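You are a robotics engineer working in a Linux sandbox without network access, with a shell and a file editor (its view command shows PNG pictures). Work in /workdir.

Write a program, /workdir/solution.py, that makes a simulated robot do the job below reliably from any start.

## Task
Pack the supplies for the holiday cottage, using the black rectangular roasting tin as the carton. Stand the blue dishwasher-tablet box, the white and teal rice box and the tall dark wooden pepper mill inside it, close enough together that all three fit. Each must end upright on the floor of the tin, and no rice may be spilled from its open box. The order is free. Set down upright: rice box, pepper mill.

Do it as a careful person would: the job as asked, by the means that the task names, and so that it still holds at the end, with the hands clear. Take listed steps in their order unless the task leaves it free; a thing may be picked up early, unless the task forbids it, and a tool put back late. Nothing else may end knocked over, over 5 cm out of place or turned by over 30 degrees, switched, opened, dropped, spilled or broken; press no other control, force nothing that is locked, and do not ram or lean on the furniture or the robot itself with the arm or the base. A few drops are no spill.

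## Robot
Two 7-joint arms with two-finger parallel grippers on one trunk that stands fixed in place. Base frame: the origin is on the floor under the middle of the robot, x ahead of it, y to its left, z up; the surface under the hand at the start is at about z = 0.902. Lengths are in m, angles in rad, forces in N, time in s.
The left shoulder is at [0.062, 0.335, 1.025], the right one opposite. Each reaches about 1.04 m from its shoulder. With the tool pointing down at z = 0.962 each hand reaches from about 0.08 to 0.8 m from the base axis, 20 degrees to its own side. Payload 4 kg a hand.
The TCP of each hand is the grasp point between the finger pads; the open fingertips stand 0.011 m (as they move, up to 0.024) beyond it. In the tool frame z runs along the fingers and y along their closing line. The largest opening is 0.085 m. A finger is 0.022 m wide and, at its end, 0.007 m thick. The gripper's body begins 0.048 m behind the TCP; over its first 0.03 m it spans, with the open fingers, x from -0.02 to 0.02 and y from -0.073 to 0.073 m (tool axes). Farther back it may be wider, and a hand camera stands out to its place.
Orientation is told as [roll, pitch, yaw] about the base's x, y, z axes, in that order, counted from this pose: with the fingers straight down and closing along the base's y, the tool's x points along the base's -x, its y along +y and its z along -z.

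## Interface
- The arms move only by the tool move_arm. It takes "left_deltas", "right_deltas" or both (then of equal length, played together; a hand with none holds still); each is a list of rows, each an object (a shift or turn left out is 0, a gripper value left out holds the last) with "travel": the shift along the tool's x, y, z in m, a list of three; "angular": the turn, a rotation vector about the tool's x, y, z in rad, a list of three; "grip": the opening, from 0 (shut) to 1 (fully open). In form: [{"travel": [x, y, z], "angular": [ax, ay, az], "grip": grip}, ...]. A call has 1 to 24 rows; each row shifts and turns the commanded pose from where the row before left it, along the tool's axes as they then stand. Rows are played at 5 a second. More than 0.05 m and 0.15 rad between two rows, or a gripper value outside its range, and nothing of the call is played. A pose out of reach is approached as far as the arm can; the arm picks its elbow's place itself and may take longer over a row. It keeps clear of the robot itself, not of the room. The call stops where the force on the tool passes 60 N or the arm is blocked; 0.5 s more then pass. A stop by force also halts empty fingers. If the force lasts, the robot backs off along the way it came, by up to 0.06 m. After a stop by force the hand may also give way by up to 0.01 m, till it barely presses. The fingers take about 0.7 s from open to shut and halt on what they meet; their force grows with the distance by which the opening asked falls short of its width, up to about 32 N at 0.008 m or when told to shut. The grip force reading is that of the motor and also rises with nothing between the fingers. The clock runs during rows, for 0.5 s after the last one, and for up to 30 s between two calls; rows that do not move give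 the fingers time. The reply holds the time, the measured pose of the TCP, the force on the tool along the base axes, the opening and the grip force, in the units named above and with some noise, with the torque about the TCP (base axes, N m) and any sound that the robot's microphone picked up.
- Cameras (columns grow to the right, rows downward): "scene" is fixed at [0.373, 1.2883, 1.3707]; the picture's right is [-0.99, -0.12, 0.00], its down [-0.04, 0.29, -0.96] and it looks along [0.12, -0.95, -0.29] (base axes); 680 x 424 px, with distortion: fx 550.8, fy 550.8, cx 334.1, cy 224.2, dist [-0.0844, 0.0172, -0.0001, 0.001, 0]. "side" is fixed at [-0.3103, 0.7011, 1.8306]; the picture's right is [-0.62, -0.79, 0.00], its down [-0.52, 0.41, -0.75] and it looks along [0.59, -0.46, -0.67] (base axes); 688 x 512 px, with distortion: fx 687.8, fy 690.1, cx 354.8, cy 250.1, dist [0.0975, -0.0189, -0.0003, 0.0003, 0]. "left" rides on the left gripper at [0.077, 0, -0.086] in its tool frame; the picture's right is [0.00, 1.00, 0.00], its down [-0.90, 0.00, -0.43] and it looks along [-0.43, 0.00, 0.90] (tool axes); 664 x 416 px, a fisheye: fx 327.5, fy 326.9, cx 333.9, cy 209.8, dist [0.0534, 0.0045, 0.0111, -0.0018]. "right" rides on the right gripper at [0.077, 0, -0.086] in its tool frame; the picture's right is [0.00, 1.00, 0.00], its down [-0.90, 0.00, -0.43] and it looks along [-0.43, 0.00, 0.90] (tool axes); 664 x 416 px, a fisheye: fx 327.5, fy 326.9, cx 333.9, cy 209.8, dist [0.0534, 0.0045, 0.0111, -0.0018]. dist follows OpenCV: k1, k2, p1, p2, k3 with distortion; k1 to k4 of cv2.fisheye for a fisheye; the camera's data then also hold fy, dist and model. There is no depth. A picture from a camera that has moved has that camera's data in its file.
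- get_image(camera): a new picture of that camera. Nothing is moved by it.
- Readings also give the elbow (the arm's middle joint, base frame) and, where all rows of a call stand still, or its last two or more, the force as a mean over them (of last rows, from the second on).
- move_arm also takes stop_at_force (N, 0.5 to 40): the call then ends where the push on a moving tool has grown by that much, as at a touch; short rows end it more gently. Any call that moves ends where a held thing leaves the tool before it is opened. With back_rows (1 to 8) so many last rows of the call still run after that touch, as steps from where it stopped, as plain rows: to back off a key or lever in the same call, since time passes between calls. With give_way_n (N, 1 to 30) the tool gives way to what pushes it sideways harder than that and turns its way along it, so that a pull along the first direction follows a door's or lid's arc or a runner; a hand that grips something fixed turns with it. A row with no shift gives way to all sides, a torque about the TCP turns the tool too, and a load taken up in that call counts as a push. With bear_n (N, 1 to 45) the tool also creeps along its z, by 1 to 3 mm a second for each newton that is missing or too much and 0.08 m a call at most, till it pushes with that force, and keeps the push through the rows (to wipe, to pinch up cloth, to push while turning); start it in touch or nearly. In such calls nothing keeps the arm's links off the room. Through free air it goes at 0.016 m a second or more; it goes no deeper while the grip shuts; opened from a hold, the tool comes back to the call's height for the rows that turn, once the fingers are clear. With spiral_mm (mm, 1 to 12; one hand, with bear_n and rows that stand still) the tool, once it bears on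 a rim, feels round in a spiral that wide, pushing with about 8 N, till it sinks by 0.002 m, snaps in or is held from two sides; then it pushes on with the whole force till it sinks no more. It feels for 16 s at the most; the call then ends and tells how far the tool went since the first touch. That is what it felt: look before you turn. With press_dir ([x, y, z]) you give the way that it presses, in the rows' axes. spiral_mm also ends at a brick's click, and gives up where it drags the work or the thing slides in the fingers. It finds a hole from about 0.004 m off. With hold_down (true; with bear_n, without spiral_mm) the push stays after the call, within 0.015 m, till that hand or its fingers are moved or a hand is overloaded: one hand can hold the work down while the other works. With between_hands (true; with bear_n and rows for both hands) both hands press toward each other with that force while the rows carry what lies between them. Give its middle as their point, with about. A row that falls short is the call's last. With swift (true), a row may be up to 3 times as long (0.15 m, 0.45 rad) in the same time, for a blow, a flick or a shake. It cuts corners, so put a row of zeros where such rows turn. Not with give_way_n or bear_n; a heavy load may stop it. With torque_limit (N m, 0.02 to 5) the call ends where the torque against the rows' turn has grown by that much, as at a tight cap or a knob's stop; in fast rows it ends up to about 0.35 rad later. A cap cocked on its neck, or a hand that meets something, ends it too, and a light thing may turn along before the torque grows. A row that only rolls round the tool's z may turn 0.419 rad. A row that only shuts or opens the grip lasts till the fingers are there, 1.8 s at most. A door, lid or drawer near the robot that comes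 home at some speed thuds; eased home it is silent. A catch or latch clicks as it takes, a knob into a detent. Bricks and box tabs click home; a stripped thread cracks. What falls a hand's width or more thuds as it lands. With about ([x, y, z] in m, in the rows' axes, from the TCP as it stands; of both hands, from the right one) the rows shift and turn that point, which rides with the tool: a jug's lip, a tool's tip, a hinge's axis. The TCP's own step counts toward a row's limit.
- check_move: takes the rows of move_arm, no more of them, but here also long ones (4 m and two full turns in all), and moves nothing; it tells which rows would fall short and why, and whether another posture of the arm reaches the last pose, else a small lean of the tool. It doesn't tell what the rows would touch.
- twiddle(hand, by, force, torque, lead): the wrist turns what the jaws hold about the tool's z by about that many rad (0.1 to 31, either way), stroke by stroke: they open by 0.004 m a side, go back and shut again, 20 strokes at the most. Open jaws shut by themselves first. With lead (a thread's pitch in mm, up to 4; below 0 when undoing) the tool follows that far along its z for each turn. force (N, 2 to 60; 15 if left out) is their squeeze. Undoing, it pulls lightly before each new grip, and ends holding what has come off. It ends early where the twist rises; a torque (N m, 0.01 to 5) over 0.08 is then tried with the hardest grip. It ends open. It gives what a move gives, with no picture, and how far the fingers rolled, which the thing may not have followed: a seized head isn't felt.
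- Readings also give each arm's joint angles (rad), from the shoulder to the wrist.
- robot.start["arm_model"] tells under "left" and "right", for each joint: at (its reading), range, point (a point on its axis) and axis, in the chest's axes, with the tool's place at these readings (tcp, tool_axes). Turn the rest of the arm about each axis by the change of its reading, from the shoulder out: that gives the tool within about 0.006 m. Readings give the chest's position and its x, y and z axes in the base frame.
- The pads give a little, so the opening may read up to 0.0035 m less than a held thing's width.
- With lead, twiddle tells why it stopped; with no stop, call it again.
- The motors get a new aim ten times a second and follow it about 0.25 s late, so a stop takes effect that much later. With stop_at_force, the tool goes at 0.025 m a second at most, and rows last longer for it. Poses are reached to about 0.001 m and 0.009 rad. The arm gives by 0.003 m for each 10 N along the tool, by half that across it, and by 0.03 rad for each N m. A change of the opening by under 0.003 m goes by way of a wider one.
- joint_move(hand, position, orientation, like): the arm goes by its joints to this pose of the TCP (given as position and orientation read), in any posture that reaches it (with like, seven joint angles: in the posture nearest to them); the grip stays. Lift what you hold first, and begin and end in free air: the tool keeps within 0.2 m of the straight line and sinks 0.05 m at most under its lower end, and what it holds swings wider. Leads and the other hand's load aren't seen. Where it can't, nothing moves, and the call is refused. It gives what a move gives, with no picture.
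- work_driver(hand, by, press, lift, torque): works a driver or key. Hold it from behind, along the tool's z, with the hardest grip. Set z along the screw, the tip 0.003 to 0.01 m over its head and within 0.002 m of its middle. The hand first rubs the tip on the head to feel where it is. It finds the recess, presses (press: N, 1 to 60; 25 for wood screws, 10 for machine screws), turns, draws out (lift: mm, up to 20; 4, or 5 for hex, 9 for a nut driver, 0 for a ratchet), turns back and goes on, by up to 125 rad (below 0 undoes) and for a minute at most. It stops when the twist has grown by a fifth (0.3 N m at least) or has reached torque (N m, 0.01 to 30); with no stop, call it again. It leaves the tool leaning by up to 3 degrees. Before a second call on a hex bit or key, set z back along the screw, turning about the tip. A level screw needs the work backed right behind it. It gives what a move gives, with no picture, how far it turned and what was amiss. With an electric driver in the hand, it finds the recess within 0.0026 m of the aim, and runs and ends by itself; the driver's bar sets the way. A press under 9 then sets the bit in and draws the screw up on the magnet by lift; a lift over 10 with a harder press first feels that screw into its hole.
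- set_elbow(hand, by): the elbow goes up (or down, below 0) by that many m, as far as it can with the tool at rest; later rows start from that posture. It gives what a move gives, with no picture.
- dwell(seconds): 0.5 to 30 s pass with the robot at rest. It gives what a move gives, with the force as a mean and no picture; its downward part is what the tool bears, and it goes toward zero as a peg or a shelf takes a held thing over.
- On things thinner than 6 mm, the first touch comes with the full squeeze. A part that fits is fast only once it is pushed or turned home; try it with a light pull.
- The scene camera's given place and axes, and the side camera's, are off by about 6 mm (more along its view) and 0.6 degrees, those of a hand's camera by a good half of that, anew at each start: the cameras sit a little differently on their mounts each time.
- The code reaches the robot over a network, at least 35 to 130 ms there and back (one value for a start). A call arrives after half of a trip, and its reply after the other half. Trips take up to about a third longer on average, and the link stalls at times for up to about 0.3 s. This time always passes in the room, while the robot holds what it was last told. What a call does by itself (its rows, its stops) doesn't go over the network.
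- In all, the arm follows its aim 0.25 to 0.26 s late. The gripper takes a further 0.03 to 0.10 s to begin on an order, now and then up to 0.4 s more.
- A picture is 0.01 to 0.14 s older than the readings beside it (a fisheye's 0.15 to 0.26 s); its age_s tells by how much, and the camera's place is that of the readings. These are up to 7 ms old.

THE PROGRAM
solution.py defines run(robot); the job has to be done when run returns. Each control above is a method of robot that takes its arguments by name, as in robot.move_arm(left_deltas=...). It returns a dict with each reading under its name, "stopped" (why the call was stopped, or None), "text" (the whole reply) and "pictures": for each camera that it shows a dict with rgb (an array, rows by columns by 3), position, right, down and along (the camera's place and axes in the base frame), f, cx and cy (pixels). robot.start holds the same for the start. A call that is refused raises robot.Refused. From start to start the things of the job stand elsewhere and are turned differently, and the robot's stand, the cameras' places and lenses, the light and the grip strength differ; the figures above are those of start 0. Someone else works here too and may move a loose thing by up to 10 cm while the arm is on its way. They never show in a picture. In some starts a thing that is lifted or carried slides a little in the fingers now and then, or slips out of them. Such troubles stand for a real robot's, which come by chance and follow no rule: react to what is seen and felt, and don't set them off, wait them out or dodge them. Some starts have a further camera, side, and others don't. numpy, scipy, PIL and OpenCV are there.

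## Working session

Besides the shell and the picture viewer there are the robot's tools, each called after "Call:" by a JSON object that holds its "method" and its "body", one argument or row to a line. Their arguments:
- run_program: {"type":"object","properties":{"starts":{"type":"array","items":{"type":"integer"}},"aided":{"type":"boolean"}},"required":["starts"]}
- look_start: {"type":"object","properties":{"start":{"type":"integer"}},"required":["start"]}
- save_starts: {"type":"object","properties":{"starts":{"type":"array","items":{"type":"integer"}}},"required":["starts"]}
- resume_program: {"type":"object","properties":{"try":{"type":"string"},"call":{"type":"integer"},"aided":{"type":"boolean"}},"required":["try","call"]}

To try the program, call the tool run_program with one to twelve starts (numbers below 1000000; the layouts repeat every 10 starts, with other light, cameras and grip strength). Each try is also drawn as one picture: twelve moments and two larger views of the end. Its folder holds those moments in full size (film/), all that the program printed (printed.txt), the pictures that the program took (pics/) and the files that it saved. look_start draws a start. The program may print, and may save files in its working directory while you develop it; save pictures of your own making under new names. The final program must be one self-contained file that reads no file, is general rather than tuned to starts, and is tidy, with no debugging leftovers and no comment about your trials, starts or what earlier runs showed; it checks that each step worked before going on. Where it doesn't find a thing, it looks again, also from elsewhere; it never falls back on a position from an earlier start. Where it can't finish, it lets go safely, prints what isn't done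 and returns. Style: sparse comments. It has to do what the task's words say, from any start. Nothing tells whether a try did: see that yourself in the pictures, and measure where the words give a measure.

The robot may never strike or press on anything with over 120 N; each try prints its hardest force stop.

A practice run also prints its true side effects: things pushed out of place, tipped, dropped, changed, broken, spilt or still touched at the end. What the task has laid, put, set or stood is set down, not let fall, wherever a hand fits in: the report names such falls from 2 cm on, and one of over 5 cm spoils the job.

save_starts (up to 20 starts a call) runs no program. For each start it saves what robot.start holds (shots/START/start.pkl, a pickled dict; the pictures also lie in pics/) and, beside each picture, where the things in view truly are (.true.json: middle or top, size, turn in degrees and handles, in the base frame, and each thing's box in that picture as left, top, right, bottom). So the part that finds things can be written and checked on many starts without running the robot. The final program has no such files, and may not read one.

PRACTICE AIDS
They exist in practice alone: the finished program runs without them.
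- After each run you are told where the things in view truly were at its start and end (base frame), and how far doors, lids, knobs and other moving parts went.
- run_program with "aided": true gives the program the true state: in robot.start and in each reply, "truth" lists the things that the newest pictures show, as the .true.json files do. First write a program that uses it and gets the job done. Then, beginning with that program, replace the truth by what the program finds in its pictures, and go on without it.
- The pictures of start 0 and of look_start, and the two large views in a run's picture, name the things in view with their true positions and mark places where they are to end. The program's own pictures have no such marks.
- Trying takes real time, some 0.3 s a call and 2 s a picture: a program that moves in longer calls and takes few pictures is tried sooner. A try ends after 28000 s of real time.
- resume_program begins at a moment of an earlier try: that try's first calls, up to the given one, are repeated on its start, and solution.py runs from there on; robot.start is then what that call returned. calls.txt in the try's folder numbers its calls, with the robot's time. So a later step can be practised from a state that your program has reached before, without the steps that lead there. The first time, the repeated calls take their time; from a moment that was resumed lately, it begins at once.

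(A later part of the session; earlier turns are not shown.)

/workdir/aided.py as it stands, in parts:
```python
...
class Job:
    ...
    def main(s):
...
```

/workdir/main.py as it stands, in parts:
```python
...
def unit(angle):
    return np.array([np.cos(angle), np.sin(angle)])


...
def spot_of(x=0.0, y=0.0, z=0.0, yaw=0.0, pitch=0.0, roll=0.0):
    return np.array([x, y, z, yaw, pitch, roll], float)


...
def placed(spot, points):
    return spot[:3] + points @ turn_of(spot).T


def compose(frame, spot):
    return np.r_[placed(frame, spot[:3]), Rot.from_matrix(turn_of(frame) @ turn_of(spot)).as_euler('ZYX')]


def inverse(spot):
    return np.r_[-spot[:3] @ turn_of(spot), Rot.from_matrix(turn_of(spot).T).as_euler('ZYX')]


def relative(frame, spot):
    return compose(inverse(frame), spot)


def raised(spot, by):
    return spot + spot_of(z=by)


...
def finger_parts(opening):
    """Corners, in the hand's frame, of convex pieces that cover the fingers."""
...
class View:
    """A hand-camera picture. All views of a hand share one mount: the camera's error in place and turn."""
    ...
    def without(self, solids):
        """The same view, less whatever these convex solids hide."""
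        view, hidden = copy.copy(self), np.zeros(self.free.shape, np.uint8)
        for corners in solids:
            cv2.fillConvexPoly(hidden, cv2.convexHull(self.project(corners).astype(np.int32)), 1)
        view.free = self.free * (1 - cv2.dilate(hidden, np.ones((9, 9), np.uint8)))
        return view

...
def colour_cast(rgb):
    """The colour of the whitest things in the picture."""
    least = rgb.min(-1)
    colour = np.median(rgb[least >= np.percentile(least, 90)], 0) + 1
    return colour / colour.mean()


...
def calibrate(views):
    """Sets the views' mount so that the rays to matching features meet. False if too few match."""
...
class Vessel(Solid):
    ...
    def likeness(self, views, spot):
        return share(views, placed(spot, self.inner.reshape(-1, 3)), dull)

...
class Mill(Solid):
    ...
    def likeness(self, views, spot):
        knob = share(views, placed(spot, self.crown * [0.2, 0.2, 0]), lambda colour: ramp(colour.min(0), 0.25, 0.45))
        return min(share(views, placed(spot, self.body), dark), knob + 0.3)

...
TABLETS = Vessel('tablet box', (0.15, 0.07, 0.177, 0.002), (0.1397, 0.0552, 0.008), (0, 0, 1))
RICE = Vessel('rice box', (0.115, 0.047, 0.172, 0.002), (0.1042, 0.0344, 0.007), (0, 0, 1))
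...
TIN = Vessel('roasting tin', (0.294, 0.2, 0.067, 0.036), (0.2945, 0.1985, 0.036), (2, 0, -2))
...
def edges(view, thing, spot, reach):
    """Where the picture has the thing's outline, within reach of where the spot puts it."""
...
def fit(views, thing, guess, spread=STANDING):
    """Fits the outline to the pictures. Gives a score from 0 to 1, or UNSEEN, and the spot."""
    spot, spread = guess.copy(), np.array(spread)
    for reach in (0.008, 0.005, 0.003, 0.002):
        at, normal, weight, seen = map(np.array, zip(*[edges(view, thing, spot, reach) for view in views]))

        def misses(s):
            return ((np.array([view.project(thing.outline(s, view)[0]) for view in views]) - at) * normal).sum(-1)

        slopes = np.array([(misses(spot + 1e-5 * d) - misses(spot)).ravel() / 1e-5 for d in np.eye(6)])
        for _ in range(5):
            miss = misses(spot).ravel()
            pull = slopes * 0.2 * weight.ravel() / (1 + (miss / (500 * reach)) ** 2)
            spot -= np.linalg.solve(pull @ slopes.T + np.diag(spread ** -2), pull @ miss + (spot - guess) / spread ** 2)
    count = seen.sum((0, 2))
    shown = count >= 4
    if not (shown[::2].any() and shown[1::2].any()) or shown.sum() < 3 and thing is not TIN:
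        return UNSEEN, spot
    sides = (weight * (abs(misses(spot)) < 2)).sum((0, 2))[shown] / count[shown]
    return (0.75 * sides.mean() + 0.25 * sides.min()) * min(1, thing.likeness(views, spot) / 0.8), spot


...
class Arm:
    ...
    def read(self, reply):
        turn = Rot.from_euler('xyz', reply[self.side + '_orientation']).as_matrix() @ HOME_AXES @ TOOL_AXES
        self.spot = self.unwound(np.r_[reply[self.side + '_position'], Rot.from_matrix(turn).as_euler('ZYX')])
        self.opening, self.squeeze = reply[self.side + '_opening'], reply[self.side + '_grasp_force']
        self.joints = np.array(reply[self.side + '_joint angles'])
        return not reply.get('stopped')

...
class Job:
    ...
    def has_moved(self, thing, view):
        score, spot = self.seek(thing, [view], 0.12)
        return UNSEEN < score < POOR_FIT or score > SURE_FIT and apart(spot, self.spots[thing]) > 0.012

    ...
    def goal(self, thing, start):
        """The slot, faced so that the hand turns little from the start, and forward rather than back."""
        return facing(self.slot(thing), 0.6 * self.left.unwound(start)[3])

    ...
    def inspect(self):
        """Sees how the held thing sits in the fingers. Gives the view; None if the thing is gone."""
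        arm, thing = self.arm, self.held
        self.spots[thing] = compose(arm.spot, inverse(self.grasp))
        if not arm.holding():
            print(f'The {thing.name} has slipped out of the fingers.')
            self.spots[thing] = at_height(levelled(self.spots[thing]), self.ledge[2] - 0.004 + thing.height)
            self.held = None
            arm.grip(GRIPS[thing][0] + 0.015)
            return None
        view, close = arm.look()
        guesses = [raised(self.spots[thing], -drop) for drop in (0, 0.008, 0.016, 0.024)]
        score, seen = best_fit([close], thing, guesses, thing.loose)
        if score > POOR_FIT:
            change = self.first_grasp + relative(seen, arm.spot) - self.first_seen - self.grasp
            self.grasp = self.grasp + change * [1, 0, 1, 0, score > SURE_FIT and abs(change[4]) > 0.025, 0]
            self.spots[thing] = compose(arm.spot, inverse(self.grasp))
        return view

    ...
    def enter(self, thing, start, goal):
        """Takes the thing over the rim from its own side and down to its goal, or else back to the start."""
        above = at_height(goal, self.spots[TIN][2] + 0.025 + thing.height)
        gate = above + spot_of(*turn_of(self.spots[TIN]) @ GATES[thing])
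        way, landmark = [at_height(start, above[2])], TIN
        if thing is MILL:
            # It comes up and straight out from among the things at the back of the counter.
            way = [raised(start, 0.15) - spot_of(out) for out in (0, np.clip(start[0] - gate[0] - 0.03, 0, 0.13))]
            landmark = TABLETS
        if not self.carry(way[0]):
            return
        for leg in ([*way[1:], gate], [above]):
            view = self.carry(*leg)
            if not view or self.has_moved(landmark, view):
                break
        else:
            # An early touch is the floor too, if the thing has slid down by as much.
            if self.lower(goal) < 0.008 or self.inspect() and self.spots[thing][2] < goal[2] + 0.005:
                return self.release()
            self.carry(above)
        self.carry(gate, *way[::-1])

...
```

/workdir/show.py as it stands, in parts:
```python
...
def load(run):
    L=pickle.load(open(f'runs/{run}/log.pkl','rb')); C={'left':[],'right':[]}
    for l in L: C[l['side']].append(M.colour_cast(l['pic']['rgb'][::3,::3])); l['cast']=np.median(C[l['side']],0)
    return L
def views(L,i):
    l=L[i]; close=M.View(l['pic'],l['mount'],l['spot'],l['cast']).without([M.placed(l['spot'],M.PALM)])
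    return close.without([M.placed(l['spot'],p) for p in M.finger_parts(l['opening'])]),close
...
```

View /workdir/v/s.png

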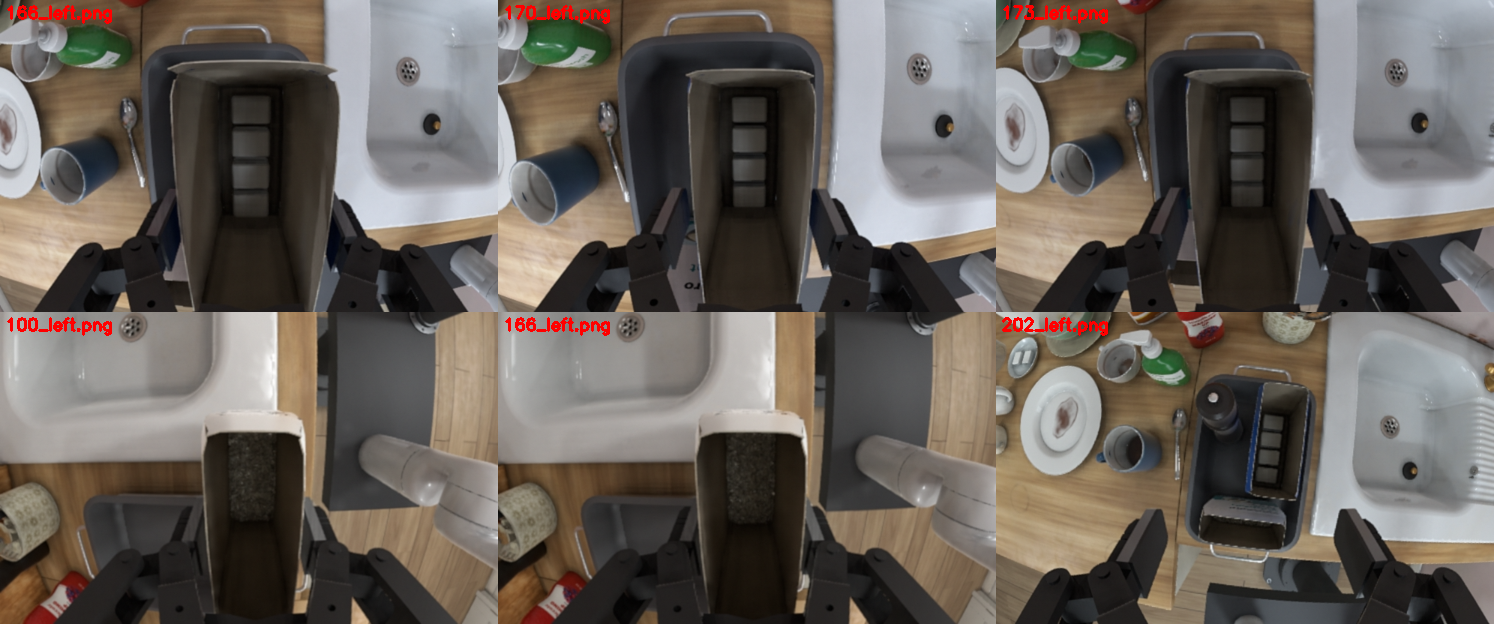

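```bash
cd /workdir && cat > rp.py <<'E'
"""offline views from an unaided run's pics"""
import json,glob,numpy as np,cv2,main as M
from scipy.spatial.transform import Rotation as Rot
def pic(f):
    j=json.load(open(f[:-3]+'json')); j['rgb']=cv2.imread(f)[...,::-1].copy()
    R=np.array([j['right'],j['down'],j['along']]); s,c=np.sin(M.CAMERA_TILT),np.cos(M.CAMERA_TILT)
    x=-c*R[1]-s*R[2]; z=-s*R[1]+c*R[2]; T=np.array([x,R[0],z]).T
    p=np.array(j['position'])-0.077*x+0.086*z
    return j,np.r_[p,Rot.from_matrix(T@M.TOOL_AXES).as_euler('ZYX')]
class Run:
    def __init__(s,run,side='left'):
        s.fs={int(f.split('/')[-1][:3]):f for f in sorted(glob.glob(f'runs/{run}/pics/*_{side}.png'))}; s.fs.pop(0)
        s.mount=np.zeros(6); s.casts={n:M.colour_cast(pic(f)[0]['rgb'][::3,::3]) for n,f in s.fs.items()}
        s.survey=[s.look(n)[0] for n in list(s.fs)[:5 if side=='left' else 6]]; M.calibrate(s.survey)
    def look(s,n,opening=0.085):
        j,h=pic(s.fs[n]); close=M.View(j,s.mount,h,np.median([c for k,c in s.casts.items() if k<=n],0)).without([M.placed(h,M.PALM)])
        return close.without([M.placed(h,p) for p in M.finger_parts(opening)]),close
E
cat > t28.py <<'E'
from rp import *
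np.set_printoptions(precision=3,suppress=True)
r=Run('023_start4565')
h=r.look(155)[1].hand
sc,seen=M.fit([r.look(155,.07)[1]],M.TABLETS,M.spot_of(h[0],h[1],1.088,h[3]),M.TABLETS.loose); print(sc,seen,h)
g=M.relative(seen,h)
for n in (162,164,166,170,173,176):
    c=r.look(n,.07)[1]; sp=M.compose(c.hand,M.inverse(g))
    res=[M.fit([c],M.TABLETS,M.raised(sp,-d),M.TABLETS.loose) for d in (0,.008,.016,.024,.032,.04)]
    print(n,c.hand[2].round(3),[(round(float(s),2),round(float(x[2]),3)) for s,x in res])
r=Run('023_start4576')
sc,tin=M.fit(r.survey,M.TIN,M.spot_of(.43,.44,.971)); print(sc,tin)
for n in (100,133,166,168):
    v=r.look(n,.047)[0]; rice=M.compose(v.hand,M.inverse(M.spot_of(0,0,-.032,0,-.2)))
    v=v.without([M.placed(rice,M.RICE.hull)])
    at,nm,w,seen=M.edges(v,M.TIN,tin,.003)
    print(n,M.fit([v],M.TIN,tin),seen.sum(1),(w.sum(1)/np.maximum(seen.sum(1),1)),M.TIN.likeness([v],tin))
E
python t28.py
```

```text
0.8895833333333334 [ 0.339 -0.02   1.092 -1.574  0.019  0.   ] [ 0.341 -0.019  1.061 -1.573 -0.202 -0.004]
162 1.143 [(0.97, 1.171), (0.97, 1.171), (0.97, 1.171), (0.93, 1.17), (0.54, 1.154), (0.56, 1.153)]
164 1.147 [(0.93, 1.175), (0.93, 1.175), (0.93, 1.175), (0.93, 1.174), (0.5, 1.154), (0.5, 1.154)]
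166 1.146 [(0.93, 1.172), (0.93, 1.171), (0.93, 1.171), (0.93, 1.171), (0.49, 1.155), (0.51, 1.15)]
170 1.095 [(0.52, 1.113), (0.76, 1.107), (0.95, 1.092), (0.94, 1.092), (0.95, 1.091), (0.94, 1.091)]
173 1.178 [(0.55, 1.214), (0.96, 1.175), (0.96, 1.175), (0.96, 1.175), (0.96, 1.175), (0.96, 1.174)]
176 1.176 [(0.48, 1.203), (0.66, 1.182), (0.98, 1.165), (0.95, 1.165), (0.93, 1.165), (0.93, 1.165)]
0.9768401585834128 [ 0.431  0.441  0.97   0.001 -0.    -0.   ]
100 (np.float64(0.921875), array([ 0.427,  0.435,  0.97 ,  0.03 , -0.   ,  0.   ])) [6 0 0 8] [1.   0.   0.   0.25] 0.9926512
133 (np.float64(0.979463592171669), array([ 0.427,  0.435,  0.97 ,  0.036, -0.   ,  0.   ])) [6 0 0 8] [1.    0.    0.    0.715] 0.99241614
166 (np.float64(1.0), array([ 0.429,  0.438,  0.97 ,  0.005, -0.   , -0.   ])) [6 0 0 8] [1. 0. 0. 1.] 0.99277055
168 (np.float64(1.0), array([ 0.431,  0.44 ,  0.969, -0.   , -0.   ,  0.   ])) [15  2  3 15] [1. 1. 1. 1.] 0.997151
```

```bash
cd /workdir && cat > t29.py <<'E'
import re,glob,sys,numpy as np,main as M,show,collections
from multiprocessing import Pool
def one(run):
    L=show.load(run); out=[]; T=open(f'runs/{run}/dev.txt').read().split('\n'); rng=np.random.default_rng(1); leg=0
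    for i,l in enumerate(T):
        m=re.search(r'look #(\d+)',l)
        if m: n=int(m.group(1))
        if ' enter (' in l: leg=0
        m=re.search(r' has_moved \(([a-z ]+),',l)
        if m:
            th=show.TH[m.group(1)]; e=L[n]; v=show.views(L,n)[0]; leg+=1
            J=M.Job.__new__(M.Job); J.held=show.TH[e['held']]; base={show.TH[k]:s for k,s in e['spots'].items()}
            J.spots=dict(base); cov=[t for t in M.SLOTS if t is J.held or th is M.TIN]
            cnt=M.edges(v.without([M.placed(base[t],t.hull) for t in cov]),th,base[th],.002)[3].sum()
            fa=0
            for k in range(3):
                J.spots=dict(base); J.spots[th]=base[th]+M.spot_of(*rng.normal(0,.0015,2),0,rng.normal(0,.006)); fa+=bool(J.has_moved(th,v))
            hit=0
            for d in (.03,.08):
                s=M.spot_of(*d*M.unit(rng.uniform(0,6.3))); J.spots={t:(p+s if t is th or (t is not J.held and p[1]>.25 and p[0]<.65) else p) for t,p in base.items()}; hit+=bool(J.has_moved(th,v))
            out.append(((e['held'][:4],th.name[:4],e['side'],leg if e['side']=='left' else 0),int(cnt),fa,hit))
    return out
runs=[f[5:] for f in sorted(glob.glob('runs/022*')+glob.glob('runs/018*')+glob.glob('runs/015_start7[2-9]'))]
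D=collections.defaultdict(list)
with Pool(4) as p:
    for o in p.map(one,runs):
        for k,*v in o: D[k].append(v)
for k,v in sorted(D.items()):
    a=np.array(v); print(k,len(a),'count',np.percentile(a[:,0],[0,25,50,100]),'false',a[:,1].sum(),'/',3*len(a),'hits',a[:,2].sum(),'/',2*len(a))
E
nproc; time python t29.py
python - <<'E'
s=open('/workdir/main.py').read()
a="    if not (shown[::2].any() and shown[1::2].any()) or shown.sum() < 3 and thing is not TIN:\n"
b="    if count.sum() < 18 or not (shown[::2].any() and shown[1::2].any()) or shown.sum() < 3 and thing is not TIN:\n"
assert a in s
s=s.replace(a,b).replace("for drop in (0, 0.008, 0.016, 0.024)]","for drop in np.arange(0, 0.04, 0.008)]").replace("< goal[2] + 0.005:","< goal[2] + 0.012:")
open('/workdir/main.py','w').write(s)
E
python t29.py
```

```text
2
('pepp', 'tabl', 'left', 1) 22 count [47.   54.25 55.   60.  ] false 0 / 66 hits 44 / 44
('pepp', 'tabl', 'left', 2) 22 count [18.  36.5 39.  42. ] false 0 / 66 hits 4 / 44
('rice', 'roas', 'left', 1) 22 count [10. 11. 11. 14.] false 1 / 66 hits 23 / 44
('rice', 'roas', 'left', 2) 22 count [31. 33. 34. 38.] false 0 / 66 hits 44 / 44
('rice', 'tabl', 'right', 0) 23 count [ 9.  17.5 23.  33. ] false 0 / 69 hits 8 / 46
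('tabl', 'rice', 'right', 0) 22 count [0. 0. 0. 0.] false 0 / 66 hits 0 / 44
('tabl', 'roas', 'left', 1) 22 count [21. 23. 23. 25.] false 0 / 66 hits 41 / 44
('tabl', 'roas', 'left', 2) 22 count [ 0.  0.  0. 11.] false 0 / 66 hits 16 / 44
('pepp', 'tabl', 'left', 1) 22 count [47.   54.25 55.   60.  ] false 0 / 66 hits 44 / 44
('pepp', 'tabl', 'left', 2) 22 count [18.  36.5 39.  42. ] false 0 / 66 hits 4 / 44
('rice', 'roas', 'left', 1) 22 count [10. 11. 11. 14.] false 0 / 66 hits 1 / 44
('rice', 'roas', 'left', 2) 22 count [31. 33. 34. 38.] false 0 / 66 hits 44 / 44
('rice', 'tabl', 'right', 0) 23 count [ 9.  17.5 23.  33. ] false 0 / 69 hits 8 / 46
('tabl', 'rice', 'right', 0) 22 count [0. 0. 0. 0.] false 0 / 66 hits 0 / 44
('tabl', 'roas', 'left', 1) 22 count [21. 23. 23. 25.] false 0 / 66 hits 38 / 44
('tabl', 'roas', 'left', 2) 22 count [ 0.  0.  0. 11.] false 0 / 66 hits 17 / 44
real	2m5.491s
user	3m25.069s
sys	0m4.893s
```

```bash
cd /workdir && cp main.py solution.py && cp main.py main_v5.py && python -c "import solution" && awk 'length>120{print FNR": "length}' solution.py; diff main_v4.py main_v5.py; md5sum solution.py
```

```text
407c407
<     if not (shown[::2].any() and shown[1::2].any()) or shown.sum() < 3 and thing is not TIN:
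---
>     if count.sum() < 18 or not (shown[::2].any() and shown[1::2].any()) or shown.sum() < 3 and thing is not TIN:
764c764
<         guesses = [raised(self.spots[thing], -drop) for drop in (0, 0.008, 0.016, 0.024)]
---
>         guesses = [raised(self.spots[thing], -drop) for drop in np.arange(0, 0.04, 0.008)]
850c850
<             if self.lower(goal) < 0.008 or self.inspect() and self.spots[thing][2] < goal[2] + 0.005:
---
>             if self.lower(goal) < 0.008 or self.inspect() and self.spots[thing][2] < goal[2] + 0.012:
12ef82d3394fe6e7c52ff22bee7b0207  solution.py
```

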